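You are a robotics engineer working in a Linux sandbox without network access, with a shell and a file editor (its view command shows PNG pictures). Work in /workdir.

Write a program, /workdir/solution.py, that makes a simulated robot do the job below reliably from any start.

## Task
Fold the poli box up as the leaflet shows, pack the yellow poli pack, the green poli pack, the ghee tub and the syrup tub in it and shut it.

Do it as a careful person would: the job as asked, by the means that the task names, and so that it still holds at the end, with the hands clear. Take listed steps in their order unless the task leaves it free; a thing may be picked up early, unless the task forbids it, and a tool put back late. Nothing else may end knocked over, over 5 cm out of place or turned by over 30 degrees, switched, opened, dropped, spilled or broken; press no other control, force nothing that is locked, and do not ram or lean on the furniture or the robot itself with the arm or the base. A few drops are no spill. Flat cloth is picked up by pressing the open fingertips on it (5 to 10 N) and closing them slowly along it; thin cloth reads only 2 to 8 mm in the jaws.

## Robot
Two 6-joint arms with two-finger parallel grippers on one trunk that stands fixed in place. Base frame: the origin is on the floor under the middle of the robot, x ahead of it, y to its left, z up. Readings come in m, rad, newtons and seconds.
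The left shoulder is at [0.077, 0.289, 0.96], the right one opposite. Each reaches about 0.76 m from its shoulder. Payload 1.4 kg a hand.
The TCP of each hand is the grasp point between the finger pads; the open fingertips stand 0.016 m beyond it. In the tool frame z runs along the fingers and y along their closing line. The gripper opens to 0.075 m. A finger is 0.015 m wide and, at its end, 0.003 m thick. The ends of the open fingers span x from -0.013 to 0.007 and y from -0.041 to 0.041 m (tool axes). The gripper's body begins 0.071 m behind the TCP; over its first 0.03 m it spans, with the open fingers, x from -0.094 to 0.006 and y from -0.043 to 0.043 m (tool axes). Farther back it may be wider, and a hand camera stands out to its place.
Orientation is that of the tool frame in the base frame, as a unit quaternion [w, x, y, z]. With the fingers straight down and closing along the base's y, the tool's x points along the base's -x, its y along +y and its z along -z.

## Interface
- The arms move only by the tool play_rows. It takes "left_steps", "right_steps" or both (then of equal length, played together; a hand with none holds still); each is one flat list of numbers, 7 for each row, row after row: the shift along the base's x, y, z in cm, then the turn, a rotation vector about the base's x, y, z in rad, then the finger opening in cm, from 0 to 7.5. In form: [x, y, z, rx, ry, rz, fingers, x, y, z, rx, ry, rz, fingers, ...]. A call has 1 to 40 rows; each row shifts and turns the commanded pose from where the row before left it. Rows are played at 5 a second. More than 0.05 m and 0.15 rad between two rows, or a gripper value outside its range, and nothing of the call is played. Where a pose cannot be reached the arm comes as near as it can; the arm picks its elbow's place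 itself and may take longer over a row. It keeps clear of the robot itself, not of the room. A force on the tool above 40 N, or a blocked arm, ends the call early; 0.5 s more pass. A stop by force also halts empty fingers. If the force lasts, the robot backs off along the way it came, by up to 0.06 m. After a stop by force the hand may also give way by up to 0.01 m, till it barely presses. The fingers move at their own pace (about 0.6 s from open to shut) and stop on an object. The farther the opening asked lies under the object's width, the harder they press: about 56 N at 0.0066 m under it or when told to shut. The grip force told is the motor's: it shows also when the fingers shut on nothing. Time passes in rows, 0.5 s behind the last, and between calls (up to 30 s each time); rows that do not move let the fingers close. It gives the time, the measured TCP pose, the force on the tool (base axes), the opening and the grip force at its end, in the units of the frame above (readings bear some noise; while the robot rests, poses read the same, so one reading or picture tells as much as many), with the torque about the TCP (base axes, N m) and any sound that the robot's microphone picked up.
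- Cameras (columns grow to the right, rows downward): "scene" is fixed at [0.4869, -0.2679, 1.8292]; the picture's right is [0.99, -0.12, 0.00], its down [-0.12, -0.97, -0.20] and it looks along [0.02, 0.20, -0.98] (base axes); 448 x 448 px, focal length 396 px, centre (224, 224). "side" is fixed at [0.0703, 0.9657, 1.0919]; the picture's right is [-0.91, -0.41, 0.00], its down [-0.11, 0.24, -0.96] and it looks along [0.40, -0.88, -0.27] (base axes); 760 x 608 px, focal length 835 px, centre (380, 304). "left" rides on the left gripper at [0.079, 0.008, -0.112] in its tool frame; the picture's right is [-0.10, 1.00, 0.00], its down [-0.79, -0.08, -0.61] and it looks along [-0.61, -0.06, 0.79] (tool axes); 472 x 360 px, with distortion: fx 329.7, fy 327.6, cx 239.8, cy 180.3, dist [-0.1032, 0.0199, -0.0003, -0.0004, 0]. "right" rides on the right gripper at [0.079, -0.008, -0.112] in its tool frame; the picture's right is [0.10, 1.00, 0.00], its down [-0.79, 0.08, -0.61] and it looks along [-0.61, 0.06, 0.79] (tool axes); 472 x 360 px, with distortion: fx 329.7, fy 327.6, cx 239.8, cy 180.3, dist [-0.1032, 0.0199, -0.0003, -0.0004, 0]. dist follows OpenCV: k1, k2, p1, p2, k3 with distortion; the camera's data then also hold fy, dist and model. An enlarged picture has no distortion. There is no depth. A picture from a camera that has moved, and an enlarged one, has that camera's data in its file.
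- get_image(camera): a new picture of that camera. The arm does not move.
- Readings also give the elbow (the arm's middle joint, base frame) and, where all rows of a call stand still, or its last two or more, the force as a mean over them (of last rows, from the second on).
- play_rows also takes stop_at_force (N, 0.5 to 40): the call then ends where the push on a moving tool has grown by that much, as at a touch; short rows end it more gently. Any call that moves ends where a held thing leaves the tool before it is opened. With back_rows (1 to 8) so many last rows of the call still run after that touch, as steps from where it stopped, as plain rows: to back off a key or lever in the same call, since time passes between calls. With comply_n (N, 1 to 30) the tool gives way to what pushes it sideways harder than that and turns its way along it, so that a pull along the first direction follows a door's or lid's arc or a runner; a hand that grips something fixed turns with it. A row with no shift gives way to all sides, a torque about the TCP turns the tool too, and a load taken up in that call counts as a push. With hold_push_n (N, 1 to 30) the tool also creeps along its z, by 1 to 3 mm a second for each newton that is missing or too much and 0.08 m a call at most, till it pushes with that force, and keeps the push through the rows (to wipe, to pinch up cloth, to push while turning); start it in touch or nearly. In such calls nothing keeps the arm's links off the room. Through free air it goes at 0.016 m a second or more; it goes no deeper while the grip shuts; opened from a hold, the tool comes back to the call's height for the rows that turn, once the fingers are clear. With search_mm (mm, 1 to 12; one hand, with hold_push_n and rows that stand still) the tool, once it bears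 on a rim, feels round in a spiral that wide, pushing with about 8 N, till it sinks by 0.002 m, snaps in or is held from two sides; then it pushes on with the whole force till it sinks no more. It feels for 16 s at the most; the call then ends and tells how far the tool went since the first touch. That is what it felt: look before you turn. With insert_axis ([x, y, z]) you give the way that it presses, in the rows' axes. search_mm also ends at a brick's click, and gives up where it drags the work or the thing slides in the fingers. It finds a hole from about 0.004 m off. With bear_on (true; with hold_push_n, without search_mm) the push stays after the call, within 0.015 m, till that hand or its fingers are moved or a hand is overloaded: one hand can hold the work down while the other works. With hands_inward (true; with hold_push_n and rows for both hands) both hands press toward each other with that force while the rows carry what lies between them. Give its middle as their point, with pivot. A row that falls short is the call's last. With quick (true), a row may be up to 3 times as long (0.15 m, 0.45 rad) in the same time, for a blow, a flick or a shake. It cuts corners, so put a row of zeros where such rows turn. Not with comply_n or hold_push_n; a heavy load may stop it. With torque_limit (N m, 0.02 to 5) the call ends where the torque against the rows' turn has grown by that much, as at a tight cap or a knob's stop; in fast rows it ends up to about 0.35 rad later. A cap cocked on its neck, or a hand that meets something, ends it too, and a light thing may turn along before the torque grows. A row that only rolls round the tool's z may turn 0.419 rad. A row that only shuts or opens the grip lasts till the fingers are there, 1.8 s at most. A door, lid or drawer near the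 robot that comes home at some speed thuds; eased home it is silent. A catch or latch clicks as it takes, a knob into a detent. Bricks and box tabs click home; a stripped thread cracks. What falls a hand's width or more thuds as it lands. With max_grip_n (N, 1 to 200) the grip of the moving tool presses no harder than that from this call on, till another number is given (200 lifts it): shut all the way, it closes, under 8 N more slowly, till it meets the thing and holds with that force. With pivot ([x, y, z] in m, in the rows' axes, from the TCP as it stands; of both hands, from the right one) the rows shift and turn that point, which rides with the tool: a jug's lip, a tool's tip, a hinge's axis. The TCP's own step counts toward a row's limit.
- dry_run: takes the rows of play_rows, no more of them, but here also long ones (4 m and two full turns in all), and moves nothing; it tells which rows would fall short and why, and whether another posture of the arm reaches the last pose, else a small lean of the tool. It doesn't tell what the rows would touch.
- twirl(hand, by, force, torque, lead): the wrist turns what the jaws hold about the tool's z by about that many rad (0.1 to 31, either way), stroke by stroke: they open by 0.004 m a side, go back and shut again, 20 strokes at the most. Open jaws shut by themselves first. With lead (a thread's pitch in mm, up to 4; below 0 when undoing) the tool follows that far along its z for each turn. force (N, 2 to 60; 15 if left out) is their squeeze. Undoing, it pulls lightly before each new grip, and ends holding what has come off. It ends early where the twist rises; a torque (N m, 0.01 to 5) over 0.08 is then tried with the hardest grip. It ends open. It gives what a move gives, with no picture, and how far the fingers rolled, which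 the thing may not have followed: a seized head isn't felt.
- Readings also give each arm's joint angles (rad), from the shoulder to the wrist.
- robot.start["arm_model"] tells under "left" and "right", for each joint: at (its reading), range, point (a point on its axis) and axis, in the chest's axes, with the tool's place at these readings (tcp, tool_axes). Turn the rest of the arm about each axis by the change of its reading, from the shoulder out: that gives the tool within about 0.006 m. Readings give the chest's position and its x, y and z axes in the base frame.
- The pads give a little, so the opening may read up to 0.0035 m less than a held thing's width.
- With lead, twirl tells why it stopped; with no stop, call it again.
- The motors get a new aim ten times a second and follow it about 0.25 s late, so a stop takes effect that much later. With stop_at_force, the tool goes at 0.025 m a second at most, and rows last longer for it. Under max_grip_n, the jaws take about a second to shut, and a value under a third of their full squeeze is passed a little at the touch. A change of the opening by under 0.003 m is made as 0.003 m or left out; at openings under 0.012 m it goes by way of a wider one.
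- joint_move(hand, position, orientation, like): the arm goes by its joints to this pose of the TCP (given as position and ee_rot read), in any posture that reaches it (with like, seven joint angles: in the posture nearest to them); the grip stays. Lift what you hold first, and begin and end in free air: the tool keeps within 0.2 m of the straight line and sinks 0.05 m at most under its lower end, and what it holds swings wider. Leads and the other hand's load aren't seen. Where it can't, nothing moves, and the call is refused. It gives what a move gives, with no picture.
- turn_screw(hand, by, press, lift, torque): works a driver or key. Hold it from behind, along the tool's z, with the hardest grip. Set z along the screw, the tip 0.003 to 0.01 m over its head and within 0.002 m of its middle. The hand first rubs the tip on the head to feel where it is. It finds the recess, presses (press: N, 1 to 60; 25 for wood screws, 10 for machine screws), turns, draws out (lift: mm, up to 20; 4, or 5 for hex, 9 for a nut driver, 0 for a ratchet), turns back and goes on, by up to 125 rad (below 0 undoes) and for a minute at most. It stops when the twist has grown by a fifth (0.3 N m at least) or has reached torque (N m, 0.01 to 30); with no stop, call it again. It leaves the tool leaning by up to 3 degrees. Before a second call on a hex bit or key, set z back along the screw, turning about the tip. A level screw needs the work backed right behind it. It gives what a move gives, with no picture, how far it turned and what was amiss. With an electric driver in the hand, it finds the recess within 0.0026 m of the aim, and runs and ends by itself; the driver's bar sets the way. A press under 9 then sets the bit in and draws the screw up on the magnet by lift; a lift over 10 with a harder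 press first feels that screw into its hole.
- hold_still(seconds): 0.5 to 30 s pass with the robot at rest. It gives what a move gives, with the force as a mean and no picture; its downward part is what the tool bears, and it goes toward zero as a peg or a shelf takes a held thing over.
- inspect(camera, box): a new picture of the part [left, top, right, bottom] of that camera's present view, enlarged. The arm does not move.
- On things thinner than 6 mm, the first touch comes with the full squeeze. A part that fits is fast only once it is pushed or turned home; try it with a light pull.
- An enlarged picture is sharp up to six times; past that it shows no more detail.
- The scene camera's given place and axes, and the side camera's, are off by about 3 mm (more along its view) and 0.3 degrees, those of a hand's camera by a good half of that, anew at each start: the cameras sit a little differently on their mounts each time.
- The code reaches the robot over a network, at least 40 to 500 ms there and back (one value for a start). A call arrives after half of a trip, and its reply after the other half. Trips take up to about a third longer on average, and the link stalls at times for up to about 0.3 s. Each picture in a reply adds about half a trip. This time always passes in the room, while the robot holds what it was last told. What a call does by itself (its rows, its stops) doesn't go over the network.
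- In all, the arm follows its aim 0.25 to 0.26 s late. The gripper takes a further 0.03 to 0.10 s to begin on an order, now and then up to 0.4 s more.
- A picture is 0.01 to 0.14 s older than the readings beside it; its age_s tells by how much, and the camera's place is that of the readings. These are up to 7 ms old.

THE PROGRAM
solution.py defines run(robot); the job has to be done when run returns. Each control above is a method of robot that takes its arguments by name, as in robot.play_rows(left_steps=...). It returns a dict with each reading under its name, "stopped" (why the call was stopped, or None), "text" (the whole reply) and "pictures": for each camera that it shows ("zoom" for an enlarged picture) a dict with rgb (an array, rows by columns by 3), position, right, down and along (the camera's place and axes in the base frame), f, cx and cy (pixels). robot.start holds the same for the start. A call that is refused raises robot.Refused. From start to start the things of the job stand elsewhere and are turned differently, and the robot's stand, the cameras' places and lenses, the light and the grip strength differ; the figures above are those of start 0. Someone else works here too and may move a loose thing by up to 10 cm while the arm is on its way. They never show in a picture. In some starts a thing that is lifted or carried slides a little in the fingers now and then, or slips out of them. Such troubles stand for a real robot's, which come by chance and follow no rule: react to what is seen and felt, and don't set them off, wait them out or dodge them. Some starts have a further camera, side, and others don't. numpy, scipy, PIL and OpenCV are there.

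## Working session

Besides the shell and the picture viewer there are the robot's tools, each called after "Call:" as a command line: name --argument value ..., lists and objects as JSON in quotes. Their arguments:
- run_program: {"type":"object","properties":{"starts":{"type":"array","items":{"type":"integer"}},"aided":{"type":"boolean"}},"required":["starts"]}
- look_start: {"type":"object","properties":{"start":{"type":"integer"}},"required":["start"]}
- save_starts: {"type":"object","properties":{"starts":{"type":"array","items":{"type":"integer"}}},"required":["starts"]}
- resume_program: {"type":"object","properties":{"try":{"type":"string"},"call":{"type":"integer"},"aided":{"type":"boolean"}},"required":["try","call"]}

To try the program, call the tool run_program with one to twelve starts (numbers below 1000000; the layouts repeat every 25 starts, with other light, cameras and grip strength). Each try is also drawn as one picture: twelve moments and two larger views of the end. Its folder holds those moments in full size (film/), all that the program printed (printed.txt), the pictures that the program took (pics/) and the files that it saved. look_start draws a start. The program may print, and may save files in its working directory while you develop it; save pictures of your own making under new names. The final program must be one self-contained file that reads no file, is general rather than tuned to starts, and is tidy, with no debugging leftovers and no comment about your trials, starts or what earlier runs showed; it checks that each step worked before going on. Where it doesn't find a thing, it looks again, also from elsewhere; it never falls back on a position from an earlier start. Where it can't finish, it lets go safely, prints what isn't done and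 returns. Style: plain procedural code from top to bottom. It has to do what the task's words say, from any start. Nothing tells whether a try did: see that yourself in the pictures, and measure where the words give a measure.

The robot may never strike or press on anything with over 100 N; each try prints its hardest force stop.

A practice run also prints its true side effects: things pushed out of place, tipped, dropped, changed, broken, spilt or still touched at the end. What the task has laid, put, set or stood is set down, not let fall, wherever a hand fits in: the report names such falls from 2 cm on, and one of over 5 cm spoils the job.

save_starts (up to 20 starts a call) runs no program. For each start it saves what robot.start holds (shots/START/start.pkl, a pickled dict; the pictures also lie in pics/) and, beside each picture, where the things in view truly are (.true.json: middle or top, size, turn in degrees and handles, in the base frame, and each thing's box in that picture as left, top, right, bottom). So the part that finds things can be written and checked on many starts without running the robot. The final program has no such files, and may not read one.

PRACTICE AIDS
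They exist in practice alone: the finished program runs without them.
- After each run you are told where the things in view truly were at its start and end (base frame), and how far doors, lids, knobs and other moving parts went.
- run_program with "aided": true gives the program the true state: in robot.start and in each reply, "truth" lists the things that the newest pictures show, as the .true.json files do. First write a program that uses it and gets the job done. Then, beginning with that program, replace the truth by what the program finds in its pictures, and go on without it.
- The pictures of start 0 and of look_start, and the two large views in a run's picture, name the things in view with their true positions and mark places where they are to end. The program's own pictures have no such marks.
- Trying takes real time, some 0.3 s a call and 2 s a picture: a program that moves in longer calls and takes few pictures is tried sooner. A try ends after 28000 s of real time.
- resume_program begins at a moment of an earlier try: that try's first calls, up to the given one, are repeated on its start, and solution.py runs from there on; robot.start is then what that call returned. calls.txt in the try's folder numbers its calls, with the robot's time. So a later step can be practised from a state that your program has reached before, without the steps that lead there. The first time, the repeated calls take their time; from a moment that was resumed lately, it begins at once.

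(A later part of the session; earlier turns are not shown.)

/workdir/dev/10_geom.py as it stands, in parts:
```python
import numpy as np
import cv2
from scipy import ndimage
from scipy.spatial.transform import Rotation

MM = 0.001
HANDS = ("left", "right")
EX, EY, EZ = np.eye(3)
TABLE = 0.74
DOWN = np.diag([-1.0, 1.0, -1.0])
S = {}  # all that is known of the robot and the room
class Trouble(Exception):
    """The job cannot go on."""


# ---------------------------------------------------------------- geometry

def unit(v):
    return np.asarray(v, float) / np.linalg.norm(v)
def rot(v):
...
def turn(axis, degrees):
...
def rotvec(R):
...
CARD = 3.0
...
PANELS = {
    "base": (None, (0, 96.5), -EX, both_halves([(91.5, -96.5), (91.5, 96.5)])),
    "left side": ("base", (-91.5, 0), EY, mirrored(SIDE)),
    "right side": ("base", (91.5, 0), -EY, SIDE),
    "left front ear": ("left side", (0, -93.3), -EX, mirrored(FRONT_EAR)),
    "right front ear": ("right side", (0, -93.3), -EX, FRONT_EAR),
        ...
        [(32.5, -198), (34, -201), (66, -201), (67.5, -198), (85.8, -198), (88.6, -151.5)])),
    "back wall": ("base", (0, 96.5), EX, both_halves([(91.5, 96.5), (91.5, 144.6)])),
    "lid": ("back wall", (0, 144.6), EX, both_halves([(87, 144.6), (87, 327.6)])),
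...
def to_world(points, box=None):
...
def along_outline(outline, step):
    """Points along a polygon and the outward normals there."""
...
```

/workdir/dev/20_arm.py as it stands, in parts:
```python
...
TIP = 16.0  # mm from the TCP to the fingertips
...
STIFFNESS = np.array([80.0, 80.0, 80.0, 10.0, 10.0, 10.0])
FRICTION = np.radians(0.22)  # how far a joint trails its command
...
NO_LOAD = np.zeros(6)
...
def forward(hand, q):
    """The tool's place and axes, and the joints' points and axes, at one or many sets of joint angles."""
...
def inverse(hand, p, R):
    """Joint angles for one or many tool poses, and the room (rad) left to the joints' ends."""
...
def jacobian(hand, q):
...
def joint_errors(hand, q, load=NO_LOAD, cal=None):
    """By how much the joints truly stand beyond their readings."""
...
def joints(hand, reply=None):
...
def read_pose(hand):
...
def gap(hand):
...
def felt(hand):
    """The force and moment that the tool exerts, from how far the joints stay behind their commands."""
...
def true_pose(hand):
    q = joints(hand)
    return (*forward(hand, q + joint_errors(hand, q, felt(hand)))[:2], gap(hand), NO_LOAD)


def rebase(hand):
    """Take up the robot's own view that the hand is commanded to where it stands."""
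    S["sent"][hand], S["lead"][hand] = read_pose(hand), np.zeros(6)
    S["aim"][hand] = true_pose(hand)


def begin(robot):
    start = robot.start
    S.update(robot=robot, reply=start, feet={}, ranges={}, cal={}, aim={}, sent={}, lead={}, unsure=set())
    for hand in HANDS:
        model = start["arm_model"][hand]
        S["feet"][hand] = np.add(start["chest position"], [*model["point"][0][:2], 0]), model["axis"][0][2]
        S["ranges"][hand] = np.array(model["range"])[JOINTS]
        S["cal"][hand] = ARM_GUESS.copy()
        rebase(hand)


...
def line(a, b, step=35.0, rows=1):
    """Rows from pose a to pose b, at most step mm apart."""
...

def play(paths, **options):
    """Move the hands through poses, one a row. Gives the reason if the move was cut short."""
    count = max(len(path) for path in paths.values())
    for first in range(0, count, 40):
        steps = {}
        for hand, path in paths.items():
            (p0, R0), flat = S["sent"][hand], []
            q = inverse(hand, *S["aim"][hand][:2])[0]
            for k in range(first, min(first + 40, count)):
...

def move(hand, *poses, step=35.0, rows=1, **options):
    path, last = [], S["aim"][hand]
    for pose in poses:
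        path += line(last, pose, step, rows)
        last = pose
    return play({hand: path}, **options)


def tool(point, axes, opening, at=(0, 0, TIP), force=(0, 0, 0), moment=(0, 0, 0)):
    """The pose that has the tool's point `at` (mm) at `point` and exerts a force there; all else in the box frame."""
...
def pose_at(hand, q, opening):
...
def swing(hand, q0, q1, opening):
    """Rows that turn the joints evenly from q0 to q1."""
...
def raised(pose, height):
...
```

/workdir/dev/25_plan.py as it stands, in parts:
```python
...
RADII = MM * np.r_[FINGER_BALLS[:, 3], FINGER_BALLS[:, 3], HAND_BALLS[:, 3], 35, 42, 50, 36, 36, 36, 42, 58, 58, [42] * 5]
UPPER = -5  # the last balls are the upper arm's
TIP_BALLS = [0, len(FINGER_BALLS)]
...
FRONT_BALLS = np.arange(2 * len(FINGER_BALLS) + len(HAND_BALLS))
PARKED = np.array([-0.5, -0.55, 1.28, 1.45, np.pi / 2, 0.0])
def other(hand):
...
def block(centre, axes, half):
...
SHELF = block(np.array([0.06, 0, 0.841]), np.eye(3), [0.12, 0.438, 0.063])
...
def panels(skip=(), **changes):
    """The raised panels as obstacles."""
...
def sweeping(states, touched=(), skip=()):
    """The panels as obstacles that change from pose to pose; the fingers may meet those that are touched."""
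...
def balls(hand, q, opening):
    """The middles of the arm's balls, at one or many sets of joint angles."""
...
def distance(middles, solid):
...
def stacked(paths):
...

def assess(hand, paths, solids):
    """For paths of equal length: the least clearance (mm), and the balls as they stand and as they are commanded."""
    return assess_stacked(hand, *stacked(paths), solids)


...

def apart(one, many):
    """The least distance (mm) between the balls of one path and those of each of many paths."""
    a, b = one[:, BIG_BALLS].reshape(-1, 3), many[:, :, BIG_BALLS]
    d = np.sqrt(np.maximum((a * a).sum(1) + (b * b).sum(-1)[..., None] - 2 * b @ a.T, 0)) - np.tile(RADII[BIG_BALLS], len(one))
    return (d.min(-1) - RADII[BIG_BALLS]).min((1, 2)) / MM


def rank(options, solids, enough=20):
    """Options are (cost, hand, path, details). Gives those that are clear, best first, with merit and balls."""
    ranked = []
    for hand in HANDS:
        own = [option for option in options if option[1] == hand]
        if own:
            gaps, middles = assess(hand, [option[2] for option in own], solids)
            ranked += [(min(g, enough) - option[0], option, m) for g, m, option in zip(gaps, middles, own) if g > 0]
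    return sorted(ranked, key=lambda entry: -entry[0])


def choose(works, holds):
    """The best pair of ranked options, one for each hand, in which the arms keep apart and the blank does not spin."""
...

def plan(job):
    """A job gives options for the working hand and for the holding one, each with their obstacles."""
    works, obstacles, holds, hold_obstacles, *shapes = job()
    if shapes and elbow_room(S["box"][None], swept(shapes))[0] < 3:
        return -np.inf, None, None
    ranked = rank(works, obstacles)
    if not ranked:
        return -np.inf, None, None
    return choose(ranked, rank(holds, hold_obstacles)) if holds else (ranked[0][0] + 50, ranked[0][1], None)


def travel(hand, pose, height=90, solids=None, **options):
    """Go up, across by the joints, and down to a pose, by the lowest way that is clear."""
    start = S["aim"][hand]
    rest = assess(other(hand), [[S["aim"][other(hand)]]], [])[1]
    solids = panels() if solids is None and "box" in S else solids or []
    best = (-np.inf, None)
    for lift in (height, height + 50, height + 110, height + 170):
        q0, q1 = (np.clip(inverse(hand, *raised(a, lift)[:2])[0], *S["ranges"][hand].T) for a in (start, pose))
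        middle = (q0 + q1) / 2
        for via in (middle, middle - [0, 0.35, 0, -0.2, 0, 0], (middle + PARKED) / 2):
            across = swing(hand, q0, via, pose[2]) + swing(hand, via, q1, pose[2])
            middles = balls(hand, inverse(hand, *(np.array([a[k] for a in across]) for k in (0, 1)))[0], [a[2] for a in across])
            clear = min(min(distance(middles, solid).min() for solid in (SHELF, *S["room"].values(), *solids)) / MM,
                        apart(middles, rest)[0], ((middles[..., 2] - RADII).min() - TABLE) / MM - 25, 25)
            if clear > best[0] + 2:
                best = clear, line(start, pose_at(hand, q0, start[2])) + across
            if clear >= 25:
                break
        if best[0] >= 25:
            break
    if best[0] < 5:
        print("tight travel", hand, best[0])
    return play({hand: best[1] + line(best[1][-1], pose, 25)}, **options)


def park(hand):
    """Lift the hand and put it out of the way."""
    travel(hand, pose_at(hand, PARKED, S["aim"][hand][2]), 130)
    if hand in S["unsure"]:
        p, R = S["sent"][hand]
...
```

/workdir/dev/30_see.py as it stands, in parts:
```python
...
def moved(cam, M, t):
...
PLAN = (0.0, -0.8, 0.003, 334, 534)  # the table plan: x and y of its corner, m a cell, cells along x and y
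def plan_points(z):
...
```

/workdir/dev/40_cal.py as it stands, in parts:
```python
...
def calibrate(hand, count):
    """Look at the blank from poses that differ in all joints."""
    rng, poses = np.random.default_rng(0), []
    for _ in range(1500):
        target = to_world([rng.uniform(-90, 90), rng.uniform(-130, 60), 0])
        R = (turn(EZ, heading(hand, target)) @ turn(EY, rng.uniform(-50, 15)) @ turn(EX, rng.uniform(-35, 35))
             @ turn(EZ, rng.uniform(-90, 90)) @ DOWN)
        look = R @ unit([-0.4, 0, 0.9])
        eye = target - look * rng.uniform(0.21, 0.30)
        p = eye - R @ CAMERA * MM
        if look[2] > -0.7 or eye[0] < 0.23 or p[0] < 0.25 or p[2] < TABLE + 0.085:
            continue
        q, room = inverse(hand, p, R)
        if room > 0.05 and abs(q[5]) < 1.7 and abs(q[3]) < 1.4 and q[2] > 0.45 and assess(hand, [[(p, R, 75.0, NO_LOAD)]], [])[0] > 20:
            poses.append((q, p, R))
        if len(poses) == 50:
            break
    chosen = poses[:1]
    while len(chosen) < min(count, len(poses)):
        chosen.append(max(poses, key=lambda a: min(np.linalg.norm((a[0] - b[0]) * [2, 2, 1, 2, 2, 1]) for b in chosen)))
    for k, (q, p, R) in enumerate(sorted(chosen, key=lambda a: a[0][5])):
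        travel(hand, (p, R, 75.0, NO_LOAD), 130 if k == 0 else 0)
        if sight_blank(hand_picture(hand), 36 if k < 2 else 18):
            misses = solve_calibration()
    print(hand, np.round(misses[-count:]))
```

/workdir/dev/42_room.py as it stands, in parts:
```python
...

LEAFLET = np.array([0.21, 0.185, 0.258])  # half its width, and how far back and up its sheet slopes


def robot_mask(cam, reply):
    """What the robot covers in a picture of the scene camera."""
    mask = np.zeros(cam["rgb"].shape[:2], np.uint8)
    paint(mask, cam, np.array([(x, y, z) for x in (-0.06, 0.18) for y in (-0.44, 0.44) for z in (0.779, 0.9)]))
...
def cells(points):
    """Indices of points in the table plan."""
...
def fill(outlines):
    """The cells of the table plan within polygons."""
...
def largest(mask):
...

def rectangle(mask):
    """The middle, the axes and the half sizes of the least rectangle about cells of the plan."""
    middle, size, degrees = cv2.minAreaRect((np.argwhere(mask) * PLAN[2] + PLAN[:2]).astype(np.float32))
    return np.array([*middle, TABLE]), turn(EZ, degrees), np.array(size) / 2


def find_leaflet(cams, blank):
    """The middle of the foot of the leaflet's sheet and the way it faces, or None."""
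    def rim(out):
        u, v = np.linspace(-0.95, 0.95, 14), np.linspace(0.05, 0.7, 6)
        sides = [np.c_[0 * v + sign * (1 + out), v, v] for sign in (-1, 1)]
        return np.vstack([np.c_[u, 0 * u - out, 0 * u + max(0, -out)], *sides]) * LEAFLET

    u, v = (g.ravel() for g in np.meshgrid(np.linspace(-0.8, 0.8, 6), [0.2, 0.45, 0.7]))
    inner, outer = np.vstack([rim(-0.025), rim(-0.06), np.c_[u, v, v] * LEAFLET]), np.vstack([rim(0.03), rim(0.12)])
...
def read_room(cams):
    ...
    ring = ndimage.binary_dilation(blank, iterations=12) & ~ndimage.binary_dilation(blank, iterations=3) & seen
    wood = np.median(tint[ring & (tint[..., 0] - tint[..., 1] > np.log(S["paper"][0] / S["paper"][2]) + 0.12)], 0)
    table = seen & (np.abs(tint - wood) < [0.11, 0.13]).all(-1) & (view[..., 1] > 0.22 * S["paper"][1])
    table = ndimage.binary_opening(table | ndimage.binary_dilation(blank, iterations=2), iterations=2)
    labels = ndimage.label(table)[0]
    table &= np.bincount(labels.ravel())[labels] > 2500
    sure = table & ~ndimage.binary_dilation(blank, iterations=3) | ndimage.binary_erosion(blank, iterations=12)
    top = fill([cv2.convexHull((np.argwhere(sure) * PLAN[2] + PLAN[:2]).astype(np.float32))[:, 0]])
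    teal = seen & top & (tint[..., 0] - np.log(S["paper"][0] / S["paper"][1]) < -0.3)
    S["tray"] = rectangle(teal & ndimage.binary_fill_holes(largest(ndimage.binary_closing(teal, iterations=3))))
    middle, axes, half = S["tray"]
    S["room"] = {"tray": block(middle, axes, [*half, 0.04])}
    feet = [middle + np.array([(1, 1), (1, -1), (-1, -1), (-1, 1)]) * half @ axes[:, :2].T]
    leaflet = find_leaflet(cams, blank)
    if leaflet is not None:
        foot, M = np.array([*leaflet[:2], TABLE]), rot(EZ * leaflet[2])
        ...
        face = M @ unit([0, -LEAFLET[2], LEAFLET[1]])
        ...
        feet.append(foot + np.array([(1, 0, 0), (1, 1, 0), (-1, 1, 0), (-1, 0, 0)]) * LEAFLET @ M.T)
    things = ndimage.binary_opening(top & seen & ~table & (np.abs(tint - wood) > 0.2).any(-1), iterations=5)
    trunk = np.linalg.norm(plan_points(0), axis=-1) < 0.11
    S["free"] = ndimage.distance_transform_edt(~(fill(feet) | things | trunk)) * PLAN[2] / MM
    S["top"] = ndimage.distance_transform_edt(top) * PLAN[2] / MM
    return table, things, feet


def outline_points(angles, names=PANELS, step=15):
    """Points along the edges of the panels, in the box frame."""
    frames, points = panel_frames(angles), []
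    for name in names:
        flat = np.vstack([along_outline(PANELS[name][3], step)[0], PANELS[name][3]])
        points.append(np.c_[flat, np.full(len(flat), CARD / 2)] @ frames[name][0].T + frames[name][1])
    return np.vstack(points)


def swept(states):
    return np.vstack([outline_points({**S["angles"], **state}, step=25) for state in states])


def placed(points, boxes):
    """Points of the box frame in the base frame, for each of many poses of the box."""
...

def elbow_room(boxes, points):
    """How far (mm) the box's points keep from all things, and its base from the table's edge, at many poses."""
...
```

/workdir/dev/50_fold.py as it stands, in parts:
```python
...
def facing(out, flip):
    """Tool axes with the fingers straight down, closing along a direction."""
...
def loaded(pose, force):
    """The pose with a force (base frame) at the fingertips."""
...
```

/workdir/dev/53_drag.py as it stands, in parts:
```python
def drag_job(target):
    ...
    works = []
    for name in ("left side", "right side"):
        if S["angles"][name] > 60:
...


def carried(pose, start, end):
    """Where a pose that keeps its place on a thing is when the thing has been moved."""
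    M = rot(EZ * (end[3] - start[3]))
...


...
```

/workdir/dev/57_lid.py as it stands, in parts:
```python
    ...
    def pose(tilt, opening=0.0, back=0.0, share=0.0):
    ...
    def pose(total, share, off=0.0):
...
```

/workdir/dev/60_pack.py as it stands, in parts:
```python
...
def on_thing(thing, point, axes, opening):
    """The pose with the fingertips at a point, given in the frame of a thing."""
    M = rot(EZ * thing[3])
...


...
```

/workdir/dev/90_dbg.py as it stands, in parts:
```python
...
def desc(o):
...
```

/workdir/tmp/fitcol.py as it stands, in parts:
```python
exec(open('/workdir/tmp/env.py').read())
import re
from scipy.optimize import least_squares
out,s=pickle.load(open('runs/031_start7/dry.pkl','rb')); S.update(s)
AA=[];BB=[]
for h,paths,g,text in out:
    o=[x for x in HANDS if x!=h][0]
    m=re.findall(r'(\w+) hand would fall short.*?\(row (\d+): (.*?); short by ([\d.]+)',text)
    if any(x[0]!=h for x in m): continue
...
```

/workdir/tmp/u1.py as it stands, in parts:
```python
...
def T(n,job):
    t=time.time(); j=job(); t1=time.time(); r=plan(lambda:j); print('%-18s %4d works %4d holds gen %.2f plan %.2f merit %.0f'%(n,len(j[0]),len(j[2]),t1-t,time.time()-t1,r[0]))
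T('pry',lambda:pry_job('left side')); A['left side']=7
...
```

View /workdir/tmp/a.png

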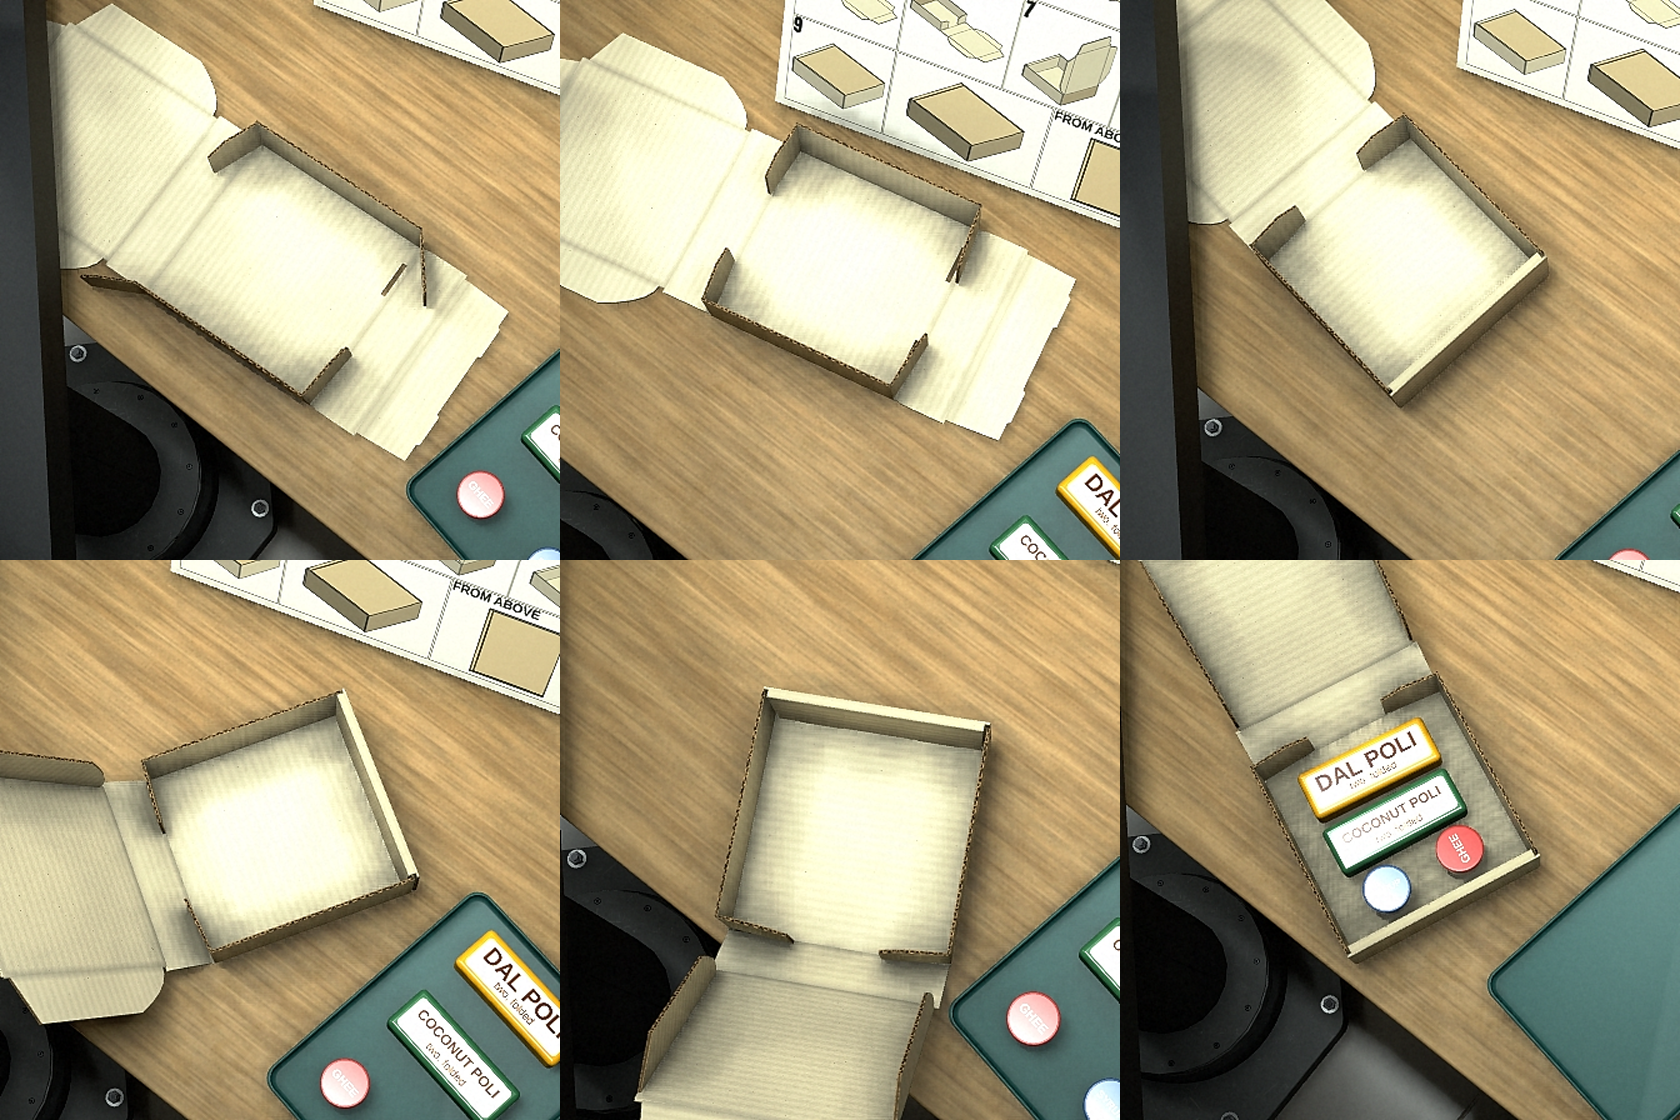

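```bash
cd /workdir; cp -r dev tmp/dev_ctx7; python3 - <<'EOF'
s=open('dev/20_arm.py').read()
old=s[s.index("def play(paths"):s.index("def move(hand")]
new='''def rows_for(hand, poses):
    """The rows that take a hand through poses, allowing for its errors, its softness and its friction."""
    (p0, R0), rows = S["sent"][hand], []
    q = inverse(hand, *S["aim"][hand][:2])[0]
    for p, R, opening, load in poses:
        before, q = q, inverse(hand, p, R)[0]
        S["lead"][hand] = np.clip(S["lead"][hand] + 2 * (q - before), -FRICTION, FRICTION)
        command = q - joint_errors(hand, q, load) + jacobian(hand, q) @ load / STIFFNESS + S["lead"][hand]
        p, R = forward(hand, np.clip(command, S["ranges"][hand][:, 0] + [0, 0, 0.3, 0, 0, 0], S["ranges"][hand][:, 1]))[:2]
        shift, spin = p - p0, rotvec(R @ R0.T)
        shift *= min(1.0, 0.049 / (np.linalg.norm(shift) + 1e-9))
        spin *= min(1.0, 0.148 / (np.linalg.norm(spin) + 1e-9))
        rows += [*(shift * 100), *spin, np.clip(opening / 10, 0, 7.5)]
        p0, R0 = p0 + shift, rot(spin) @ R0
    S["sent"][hand], S["aim"][hand] = (p0, R0), poses[-1]
    return [float(v) for v in rows]


def play(paths, carrying=False, **options):
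    """Move the hands through poses, one a row. A move that is cut short is a setback."""
    count, first = max(len(path) for path in paths.values()), 0
    while first < count:
        rows = range(first, min(first + 40, count))
        steps = {hand + "_steps": rows_for(hand, [path[min(k, len(path) - 1)] for k in rows]) for hand, path in paths.items()}
        reply = S["reply"] = S["robot"].play_rows(**steps, **options)
        S["clicks"] += sum(line.count("click") for line in reply["text"].splitlines() if line.startswith("heard"))
        first += len(rows)
        if reply["stopped"] or "hand out of reach" in reply["text"]:
            for hand in paths:
                rebase(hand)
            row = re.search(r"stopped in row (\\d+).*left the tool", reply["text"])
            if carrying or not row:
                raise Setback(reply["stopped"] or "a pose was out of reach")
            first = rows[0] + int(row[1])


'''
s=s.replace(old,new)
s=s.replace("    return play({hand: path}, **options)\n","    play({hand: path}, **options)\n")
s=s.replace('''    S["aim"][hand] = true_pose(hand)
''','''    S["aim"][hand] = (*true_pose(hand), S["aim"].get(hand, (0, 0, 75.0))[2], NO_LOAD)
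    S["unsure"].add(hand)
''')
s=s.replace("    return (*forward(hand, q + joint_errors(hand, q, felt(hand)))[:2], gap(hand), NO_LOAD)","    return forward(hand, q + joint_errors(hand, q, felt(hand)))[:2]")
s=s.replace('''    S.update(robot=robot, reply=start, feet={}, ranges={}, cal={}, aim={}, sent={}, lead={}, unsure=set())''','''    S.update(robot=robot, reply=start, feet={}, ranges={}, cal={"scene": np.zeros(6)}, aim={}, sent={}, lead={}, unsure=set(),
             clicks=0, room={}, angles=dict.fromkeys(PANELS, 0.0), goods={}, packed=[], quarters=range(4))''')
open('dev/20_arm.py','w').write(s)
s=open('dev/10_geom.py').read()
s=s.replace("import numpy as np\nimport cv2\nfrom scipy import ndimage\n","import re\n\nimport cv2\nimport numpy as np\nfrom scipy import ndimage, sparse\nfrom scipy.sparse.csgraph import dijkstra\n")
s=s.replace('''    """The job cannot go on."""
''','''    """The job cannot go on."""


class Setback(Exception):
    """A step has gone wrong, and may be tried again."""
''')
open('dev/10_geom.py','w').write(s)

s=open('dev/25_plan.py').read()
old=s[s.index("def assess(hand"):s.index("def apart(")]
new='''def assess(hand, p, R, opening, load, solids):
    """For paths of equal length: the least clearance (mm), and the balls as they stand and as they are commanded."""
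    q, room = inverse(hand, p, R)
    command = q + (jacobian(hand, q) @ load[..., None])[..., 0] / STIFFNESS
    room = np.minimum(room, np.minimum(command - S["ranges"][hand][:, 0], S["ranges"][hand][:, 1] - command).min(-1))
    middles, sent = balls(hand, q, opening), balls(hand, command, opening)
    height, index = middles[..., 2] - RADII - TABLE, cells(middles)
    own = np.linalg.norm(middles[..., FRONT_BALLS, None, :] - middles[..., None, UPPER + 1:, :], axis=-1).min(-1)
    gaps = [(room - 0.03) * 0.25, (room > 0.03) - 0.5, 2 * (0.1 - np.linalg.norm(forward(hand, command)[0] - p, axis=-1)),
            np.delete(height, TIP_BALLS, -1).min(-1) + 0.012, (own - RADII[FRONT_BALLS]).min(-1) - 0.05,
            np.where(height < 0.006, 2 * S["top"][index] * MM - 0.01, 1).min(-1),
            np.maximum(S["clutter"][index] * MM - RADII, height - 0.11).min(-1), distance(sent, SHELF) - 0.012]
    gaps += [distance(middles, solid) for solid in (SHELF, *S["room"].values(), *solids)]
    return np.min([g.min(1) for g in gaps], 0) / MM, np.stack([middles, sent], 2).reshape(len(p), -1, len(RADII), 3)


'''
s=s.replace(old,new)
s=s.replace("gaps, middles = assess(hand, [option[2] for option in own], solids)","gaps, middles = assess(hand, *stacked([option[2] for option in own]), solids)")
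old=s[s.index("def plan(job):"):]
new='''def plan(job):
    """The merit of the best way to do a job, and its options for the working hand and for the holding one.

    A job gives options and obstacles for either hand, and then the shapes through which the box passes.
    """
    works, obstacles, holds, hold_obstacles, *shapes = job()
    ranked = rank(works, obstacles + [tray_solid()])
    if not ranked or shapes and elbow_room("box", S["box"][None], swept(shapes))[0] < 3:
        return -np.inf, None, None
    return choose(ranked, rank(holds, hold_obstacles + [tray_solid()])) if holds else (ranked[0][0] + 50, ranked[0][1], None)


def standing(hand):
    p, R, opening, _ = S["aim"][hand]
    return balls(hand, inverse(hand, p, R)[0], opening)[None, None]


def travel(hand, pose, height=90, **options):
    """Go up, across by the joints, and down to a pose, by the lowest way that is clear."""
    start, rng = S["aim"][hand], np.random.default_rng(0)
    solids = [SHELF, *S["room"].values(), *(panels() if "box" in S else [])]
    lifts, best = height + np.array([0, 50, 110, 170]), (-np.inf, None)
    for k in range(300):
        ends = lifts[[k // 3] * 2] if k < 12 else rng.choice(lifts, 2)
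        q0, q1 = (np.clip(inverse(hand, *raised(a, lift)[:2])[0], *S["ranges"][hand].T) for a, lift in zip((start, pose), ends))
        middle = (q0 + q1) / 2
        via = (middle, middle - [0, 0.35, 0, -0.2, 0, 0], (middle + PARKED) / 2)[k % 3] + rng.normal(0, 0.3, 6) * (k >= 12)
        via = np.clip(via, *(S["ranges"][hand] + [0.1, -0.1]).T)
        across = swing(hand, q0, via, pose[2]) + swing(hand, via, q1, pose[2])
        p, R, opening, _ = (a[0] for a in stacked([across]))
        middles = balls(hand, inverse(hand, p, R)[0], opening)
        gaps = [distance(middles, solid).min() for solid in solids] + [(middles[..., 2] - RADII).min() - TABLE - 0.025]
        gaps += [(p @ A.T - b).max(-1).min() - 0.045 for A, b in solids if options.get("carrying")]
        clear = min(min(gaps) / MM, apart(middles, standing(other(hand)))[0], 25)
        if clear > best[0] + 2:
            best = clear, line(start, pose_at(hand, q0, start[2])) + across
        if best[0] > 22 - k / 12:
            break
    if best[0] < 5:
        print("tight travel", hand, best[0])
    play({hand: best[1] + line(best[1][-1], pose, 25)}, **options)


def park(hand):
    """Lift the hand and put it out of the way."""
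    goal = pose_at(hand, PARKED, S["aim"][hand][2])
    if np.linalg.norm(goal[0] - S["aim"][hand][0]) > MM:
        travel(hand, goal, 130)
    p, R = S["sent"][hand]
    if hand in S["unsure"] or np.linalg.norm(p - read_pose(hand)[0]) > 0.012:
        S["reply"] = S["robot"].joint_move(hand=hand, position=p.tolist(), like=S["reply"][hand + "_joint angles"],
                                           orientation=np.roll(Rotation.from_matrix(R).as_quat(), 1).tolist())
        S["unsure"].discard(hand)


def let_go():
    """From whatever state: take off all load, open the fingers, draw them back and park the hands."""
    for _ in range(4):
        try:
            for hand in sorted(HANDS, key=lambda hand: -S["aim"][hand][0][2]):
                p, R, opening, _ = S["aim"][hand]
                if p[2] < TABLE + 0.3:
                    move(hand, (p, R, opening, NO_LOAD), max_grip_n=200)
                    opening = opening if gap(hand) < 1 else gap(hand) + 12
                    play({hand: [(p, R, opening, NO_LOAD)] * 3})
                    back = p + (EZ - 3 * R[:, 2]) * 0.01
                    if inverse(hand, back, R)[1] > 0.03:
                        move(hand, (back, R, opening, NO_LOAD), step=10)
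                park(hand)
            return
        except Setback as reason:
            print("while drawing back:", reason)
    raise Trouble("the hands cannot get clear")


def retract():
    """Draw both hands up from where they start, and turn them aside."""
    paths = {}
    for hand in HANDS:
        high = np.r_[joints(hand)[0], PARKED[1:]]
        paths[hand] = swing(hand, joints(hand), high, 75.0) + swing(hand, high, PARKED, 75.0)
    play(paths)
    for hand in HANDS:
        park(hand)
'''
s=s.replace(old,new)
open('dev/25_plan.py','w').write(s)

s=open('dev/40_cal.py').read()
s=s.replace("assess(hand, [[(p, R, 75.0, NO_LOAD)]], [])[0] > 20","rank([(0, hand, [(p, R, 75.0, NO_LOAD)], None)], [tray_solid()], least=20)")
open('dev/40_cal.py','w').write(s)
s=open('dev/25_plan.py').read()
s=s.replace("def rank(options, solids, enough=20):","def rank(options, solids, least=0, enough=20):").replace("zip(gaps, middles, own) if g > 0]","zip(gaps, middles, own) if g > least]")
open('dev/25_plan.py','w').write(s)

s=open('dev/42_room.py').read()
old=s[s.index('    teal = seen & top'):s.index('def outline_points')]
new='''    things = ndimage.binary_opening(top & seen & ~table & (np.abs(tint - wood) > 0.2).any(-1), iterations=5)
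    teal = seen & top & (tint[..., 0] - np.log(S["paper"][0] / S["paper"][1]) < -0.3)
    S["tray"] = rectangle(teal & ndimage.binary_fill_holes(largest(ndimage.binary_closing(teal, iterations=3))))
    known = [footprint(S["tray"], TRAY)]
    leaflet = find_leaflet(cams, blank)
    if leaflet is not None:
        foot, M = np.array([*leaflet[:2], TABLE]), rot(EZ * leaflet[2])
        A, b = block(foot + M @ (LEAFLET * [0, 0.5, 0.5]), M, LEAFLET * [1, 0.55, 0.53])
        face = M @ unit([0, -LEAFLET[2], LEAFLET[1]])
        S["room"]["leaflet"] = np.vstack([A, face]), np.r_[b, face @ foot + 0.005]
        sheet = foot + np.array([(1, 0, 0), (1, 1, 1), (-1, 1, 1), (-1, 0, 0)]) * LEAFLET @ M.T
        eye = cams[0]["position"]
        known.append(eye + (sheet - eye) * (eye[2] - TABLE) / (eye[2] - sheet[:, 2:]))
    things = ndimage.binary_opening(things & ~ndimage.binary_dilation(fill(known), iterations=8), iterations=4)
    trunk = np.linalg.norm(plan_points(0), axis=-1) < 0.11
    S["clutter"], S["top"] = distances(things | trunk), distances(~top)
    for hand, way in zip(HANDS, (EY, -EY)):  # beyond the table's ends there may be a wall
        S["room"][hand] = -way[None], np.array([-max(0.53, (plan_points(0)[top] @ way).max())])


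'''
s=s.replace(old,new)
old=s[s.index('def rectangle'):s.index('def find_leaflet')]
new='''def distances(mask):
    """How far (mm) each cell of the plan is from the marked ones."""
    return cv2.distanceTransform(np.uint8(~mask), cv2.DIST_L2, 5) * PLAN[2] / MM


def rectangle(mask):
    """The pose of the least rectangle about cells of the plan, with its x along its length."""
    middle, size, degrees = cv2.minAreaRect((np.argwhere(mask) * PLAN[2] + PLAN[:2]).astype(np.float32))
    return np.array([*middle, S["box"][2], np.radians(degrees + 90 * (size[1] > size[0]))])


def footprint(pose, half):
    return to_world(np.array([(1, 1, 0), (1, -1, 0), (-1, -1, 0), (-1, 1, 0)]) * half, pose)


def solid(pose, half):
    return block(pose[:3] + EZ * half[2] * MM, rot(EZ * pose[3]), half * MM)


def tray_solid():
    return solid(S["tray"], TRAY + [0, 0, 12])


def in_frame(pose, points):
    """Points (mm) in the frame of a thing."""
    return (points - pose[:3]) @ rot(EZ * pose[3]) / MM


def carrier(name):
    """What one of the goods lies on: the box, the tray or the table."""
    for thing, half in (("box", [90, 95]), ("tray", TRAY[:2])):
        if (np.abs(in_frame(S[thing], S["goods"][name][:3])[:2]) < half).all():
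            return thing
    return "table"


'''
s=s.replace(old,new)
old=s[s.index('def elbow_room'):]
new='''def floor_room(name):
    """How far each cell of the plan is from what lies on the table, other than this thing and its load."""
    outlines = [footprint(pose, GOODS[k][0]) for k, pose in S["goods"].items() if carrier(k) == "table"]
    if name != "tray":
        outlines.append(footprint(S["tray"], TRAY))
    else:
        lows = [to_world(points[points[:, 2] < 45]) for points in (outline_points(S["angles"], [panel], 5) for panel in PANELS)]
        outlines += [cv2.convexHull(low[:, :2].astype(np.float32))[:, 0] for low in lows if len(low)]
    return distances(fill(outlines))


def elbow_room(name, poses, points, floor=None):
    """How far (mm) points of the box or the tray keep from all else, and its footing from the table's edge, at many poses."""
    world, floor = placed(points, poses), floor_room(name) if floor is None else floor
    footing = placed([(x, y, 0) for x in (-1, 1) for y in (-1, 1)] * np.array((80, 85, 0) if name == "box" else (105, 75, 0)), poses)
    gaps = [floor[cells(world[:, points[:, 2] < 45])].min(1), S["clutter"][cells(world[:, points[:, 2] < 120])].min(1),
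            S["top"][cells(footing)].min(1) + 6]
    gaps += [(world @ A.T - b).max(-1).min(1) / MM for A, b in (SHELF, *S["room"].values())]
    return np.min(gaps, 0)
'''
s=s.replace(old,new)
s=s.replace('''LEAFLET = np.array([0.21, 0.185, 0.258])  # half its width, and how far back and up its sheet slopes
''','''LEAFLET = np.array([0.21, 0.185, 0.258])  # half its width, and how far back and up its sheet slopes
PACK, TUB, TRAY = np.array([62.5, 23, 13]), np.array([21, 21, 15.5]), np.array([130, 100, 6])  # half sizes, mm
# in the order of packing: half size and place in the box
GOODS = {"yellow poli pack": (PACK, (0, -50)), "green poli pack": (PACK, (0, 4)),
         "ghee tub": (TUB, (-36, 54)), "syrup tub": (TUB, (36, 54))}
''')
open('dev/42_room.py','w').write(s)
EOF
git mv dev/53_drag.py dev/45_slide.py 2>/dev/null || mv dev/53_drag.py dev/45_slide.py
cat > dev/45_slide.py <<'EOF'


# ---------------------------------------------------------------- sliding the box and the tray

GRID = np.array([0.02, 0.02, 0, np.radians(10)])
WAY = np.array([1, 1, 0, 0.15])  # what a shift and a turn count toward the length of a way
GOOD = 54  # the merit of a plan that leaves room for errors


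def shape_of(name):
    if name == "box":
        return outline_points(S["angles"], step=30)
    rim = along_outline(footprint(np.zeros(4), TRAY)[:, :2] / MM, 15)[0]
    return np.c_[rim, np.full(len(rim), 40)]


def carried(pose, start, end):
    """Where a pose that keeps its place on a thing is when the thing has been moved."""
    M = rot(EZ * (end[3] - start[3]))
    return end[:3] + M @ (pose[0] - start[:3]), M @ pose[1], *pose[2:]


def shift(name, pose):
    """Take note that the box or the tray has moved, with what lies on it."""
    for k in [k for k in S["goods"] if carrier(k) == name]:
        S["goods"][k] = np.r_[carried((S["goods"][k][:3], np.eye(3)), S[name], pose)[0], S["goods"][k][3] + pose[3] - S[name][3]]
    S[name] = pose


def standing_sides():
    return [name for name in ("left side", "right side") if S["angles"][name] > 70 and S["angles"]["back wall"] + S["angles"]["lid"] < 120]


def ways(name, floor=None):
    """The poses to which the box or the tray can be slid, the lengths of the ways, and a function that gives a way."""
    turns = 18 if name == "tray" or standing_sides() else 0
    index = np.mgrid[-25:26, -30:31, 0:1, -turns:turns + 1][:, :, :, 0]
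    poses, points, floor = S[name] + np.moveaxis(index, 0, -1) * GRID, shape_of(name), floor_room(name) if floor is None else floor
    reach = np.min([np.linalg.norm((poses[:, :, 0, :3] - foot)[..., :2], axis=-1) for foot, _ in S["feet"].values()], 0)
    near = (S["top"][cells(poses[:, :, 0])] > 60) & (reach < max(0.62, reach[25, 30] + 0.02))
    near[25, 30] = True
    room = np.full(poses.shape[:3], -np.inf)
    for k in range(room.shape[2]):
        room[near, k] = elbow_room(name, poses[near, k], points, floor)
    free = room > min(room[25, 30, turns] - 2, 8)
    number = np.pad(np.where(free, np.cumsum(free).reshape(free.shape) - 1, -1), 1, constant_values=-1)
    poses, room, links = poses[free], room[free], []
    for step in np.mgrid[-1:2, -1:2, -1:2].reshape(3, -1).T[:13]:
        a, b = number.ravel(), np.roll(number, step, (0, 1, 2)).ravel()
        a, b = a[(a >= 0) & (b >= 0)], b[(a >= 0) & (b >= 0)]
        links.append((np.linalg.norm((poses[a] - poses[b]) * WAY, axis=1) * (1 + 40 / np.maximum(room[[a, b]].min(0), 2) ** 1.5), a, b))
    length, a, b = (np.concatenate(column) for column in zip(*links))
    lengths, before = dijkstra(sparse.csr_matrix((length, (a, b)), (len(poses),) * 2), False, number[26, 31, turns + 1], True)
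    kept = np.flatnonzero(np.isfinite(lengths) & ((room > 10) | (lengths == 0)))

    def route(pose):
        chain = [kept[np.linalg.norm((poses[kept] - pose) * WAY, axis=1).argmin()]]
        while before[chain[-1]] >= 0:
            chain.append(before[chain[-1]])
        return poses[chain[::-1]]

    return poses[kept], lengths[kept], route


def along(option, start, poses, fixed, riding):
    """An option's clearance when the thing that it works on, and the obstacles that ride with it, are at each of many poses."""
    hand, gaps = option[1], np.full(len(poses), -np.inf)
    p, R, opening, load = (a[0] for a in stacked([option[2]]))
    spins = Rotation.from_rotvec((poses[:, 3:] - start[3]) * EZ).as_matrix()
    p, R = (p - start[:3]) @ spins.swapaxes(1, 2) + poses[:, None, :3], spins[:, None] @ R
    fit = np.flatnonzero(inverse(hand, p, R)[1].min(1) > 0.03)
    for part in np.array_split(fit, len(fit) // 300 + 1) if len(fit) else []:
        loads = (load.reshape(-1, 3) @ spins[part].swapaxes(1, 2)).reshape(len(part), -1, 6)
        clear, middles = assess(hand, p[part], R[part], opening + 0 * loads[..., 0], loads, fixed)
        middles = (middles[:, ::2] - poses[part, None, None, :3]) @ spins[part, None] + start[:3]
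        gaps[part] = np.min([clear] + [distance(middles, solid).min(1) / MM for solid in riding], 0)
    return gaps


def rough_merits(options, start, poses, fixed=(), riding=()):
    """For each of many poses of a thing, the merit of the best option for one hand."""
    merits = np.full(len(poses), -np.inf)
    for option in sorted(options, key=lambda option: option[0]):
        open_ = np.flatnonzero(merits < 14 - option[0])
        if len(open_):
            gaps = along(option, start, poses[open_], fixed, riding)
            merits[open_] = np.maximum(merits[open_], np.where(gaps > 0, np.minimum(gaps, 20) - option[0], -np.inf))
    return merits


def on_thing(thing, point, axes, opening):
    """The pose with the fingertips at a point, given in the frame of a thing."""
    M = rot(EZ * thing[3])
    return thing[:3] + M @ (point - axes[:, 2] * TIP) * MM, M @ axes, float(opening), NO_LOAD


def handles(name):
    """Options to slide a thing, the fixed obstacles and those that ride with it. Its details tell how hard a hand presses."""
    grips = []
    if name == "tray":
        riding = [solid(pose, GOODS[k][0]) for k, pose in S["goods"].items() if carrier(k) == "tray"]
        rim = [(x * 128, y, 90) for x in (-1, 1) for y in (-70, 0, 70)] + [(x, y * 98, 0) for y in (-1, 1) for x in (-100, -45, 45, 100)]
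        for x, y, yaw in rim:
            for flip in (0, 180):
                for tilt, sway in ((-42, 0), (-28, 0), (-14, 0), (0, 0), (20, 0), (0, -12), (0, 12), (-20, -12), (-20, 12)):
                    axes = turn(EZ, yaw + flip) @ turn(EX, sway) @ turn(EY, tilt) @ DOWN
                    grip = on_thing(S["tray"], np.array([x, y, 4 + abs(tilt) / 10]), axes, 28)
                    grips.append((abs(tilt) / 6 + abs(sway) / 2, loaded(grip, -EZ * 3), 0))
        fixed = panels()
    else:
        for side in standing_sides():
            for y in (-55, -20, 20, 55):
                for flip in (-1, 1):
                    grips += [(abs(lean) / 5 + abs(y) / 30, tool((PANELS[side][1][0], y, 28), turn(EX, lean) @ facing(EX, flip), 30), 0)
                              for lean in (-35, -18, 0, 18, 35)]
        shut = S["angles"]["back wall"] > 45
        for x, y, z in [] if grips else [(0, -91, 51)] if shut else [(x, y, CARD + 1) for x in (-45, 0, 45) for y in (-50, 0, 50)]:
            for yaw in (90, 270) if shut else range(0, 360, 30):
                grips += [(abs(tilt) / 6 + np.hypot(x, y) / 30, tool((x, y, z + abs(tilt) / 12), turn(EZ, yaw) @ turn(EY, tilt) @ DOWN, 70), 10)
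                          for tilt in (-36, -18, 0, 18)]
        fixed, riding = [tray_solid()], [] if shut else sweeping([{}], ("left side", "right side"))
    return [(cost, hand, [raised(grip, 85), grip], press) for cost, grip, press in grips for hand in HANDS], fixed, riding


def drag(option, path):
    """Pinch a thing or press on it, and take it along a path."""
    _, hand, (above, grip), press = option
    travel(hand, above)
    move(hand, grip, step=8)
    held = grip if press else (*grip[:2], 0.0, NO_LOAD)
    poses = [carried(held, path[0], pose) for pose in path]
    if press:
        push = unit((path[-1] - path[0])[:3]) * (0.35 * press + 0.4 * len(S["packed"]))
        move(hand, loaded(held, -EZ * press), *[loaded(pose, push - EZ * press) for pose in poses], loaded(poses[-1], -EZ * press), poses[-1], step=12)
    else:
        play({hand: [(*held[:3], grip[3])] * 4})
        if not 0.8 < gap(hand) < 7:
            raise Setback("the pinch missed")
        move(hand, *poses, step=12)
    end = (*poses[-1][:2], grip[2], NO_LOAD)
    play({hand: [end] * 4})
    move(hand, raised(end, 85), step=12)


def slide(name, path):
    """Take the box or the tray along a path, with as few grips as will do."""
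    print("sliding the", name, "to", np.round(path[-1] * [1000, 1000, 0, 57.3])[[0, 1, 3]])
    while len(path) > 1:
        path = np.vstack([S[name], path[1:]])
        options, fixed, riding = handles(name)
        best = (-np.inf, None, 0)
        for _, option, _ in rank(options, fixed + riding, least=2):
            gaps = along(option, path[0], path, fixed, riding)
            count = np.argmin(np.r_[gaps, 0] > 2)
            best = max(best, (12 * count + gaps[:count].min(initial=15) - option[0], option, count), key=lambda entry: entry[0])
        _, option, count = best
        if count < 2:
            raise Setback("no hand can take the " + name + " farther")
        drag(option, path[:count])
        shift(name, path[count - 1])
        park(option[1])
        look_at(name)
        path = path[count - 1:]


def best_station(job, enough):
    """The merit of the best place for a job, and the way there."""
    start, (boxes, lengths, route) = S["box"], ways("box")
    works, obstacles, holds, _, *shapes = job()
    kept = (np.round((boxes - start)[:, [0, 1, 3]] / GRID[[0, 1, 3]]).sum(1) % 2 == 0) | (len(boxes) < 1500)
    reach = np.array([np.linalg.norm((boxes[:, :3] - foot)[:, :2], axis=1) for foot, _ in S["feet"].values()])
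    kept &= (reach.max(0) < 0.68 if holds else True) & (reach.min(0) < 0.56)
    if shapes:
        kept[kept] = elbow_room("box", boxes[kept], swept(shapes)[::2]) > 10
    boxes, costs, best = boxes[kept], 18 * lengths[kept], (-np.inf, None)
    merits = rough_merits(works, start, boxes, [tray_solid()], obstacles) - costs - 100 * np.maximum(reach.max(0)[kept] - 0.54, 0) * bool(holds)
    for tries in range(40):
        if not len(boxes) or merits.max() + 50 <= best[0] + 3 or tries > 8 and best[0] > enough:
            break
        k = merits.argmax()
        S["box"] = boxes[k]
        best = max(best, (plan(job)[0] - costs[k], route(boxes[k])), key=lambda entry: entry[0])
        S["box"] = start
        merits[np.linalg.norm((boxes - boxes[k]) * WAY, axis=1) < 0.045] = -np.inf
    return best


def stow_tray():
    """Slide the tray out of the way, to where a hand can still take it. Tells whether it has moved."""
    trays, lengths, route = ways("tray")
    outlines = placed(shape_of("tray")[::3], trays)[..., :2]
    gains = np.minimum(np.linalg.norm(outlines - [0.42, 0.08], axis=-1).min(1), 0.3) - 0.12 * lengths
    better = np.argsort(-gains)[:600]
    better = better[gains[better] > gains[lengths.argmin()] + 0.02]
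    options, fixed, riding = handles("tray")
    better = better[rough_merits(options, S["tray"], trays[better], fixed, riding) > 8]
    if len(better):
        slide("tray", route(trays[better[0]]))
    return len(better) > 0


def ready(job):
    """Bring the box to a place where a job can be done, and give the options for the two hands."""
    for tries in range(4):
        merit, work, hold = plan(job)
        if merit > GOOD - 14 * tries:
            break
        better, path = best_station(job, GOOD)
        if better < GOOD - 10 and stow_tray():
            better, path = best_station(job, GOOD)
        if better > merit + 2:
            slide("box", path)
        elif work:
            break
    else:
        merit, work, hold = plan(job)
    if not work:
        raise Setback("there is no room for it")
    print("  merit %.0f" % merit, desc(work), desc(hold))
    return work, hold
EOF
```

```text
(no output)
```

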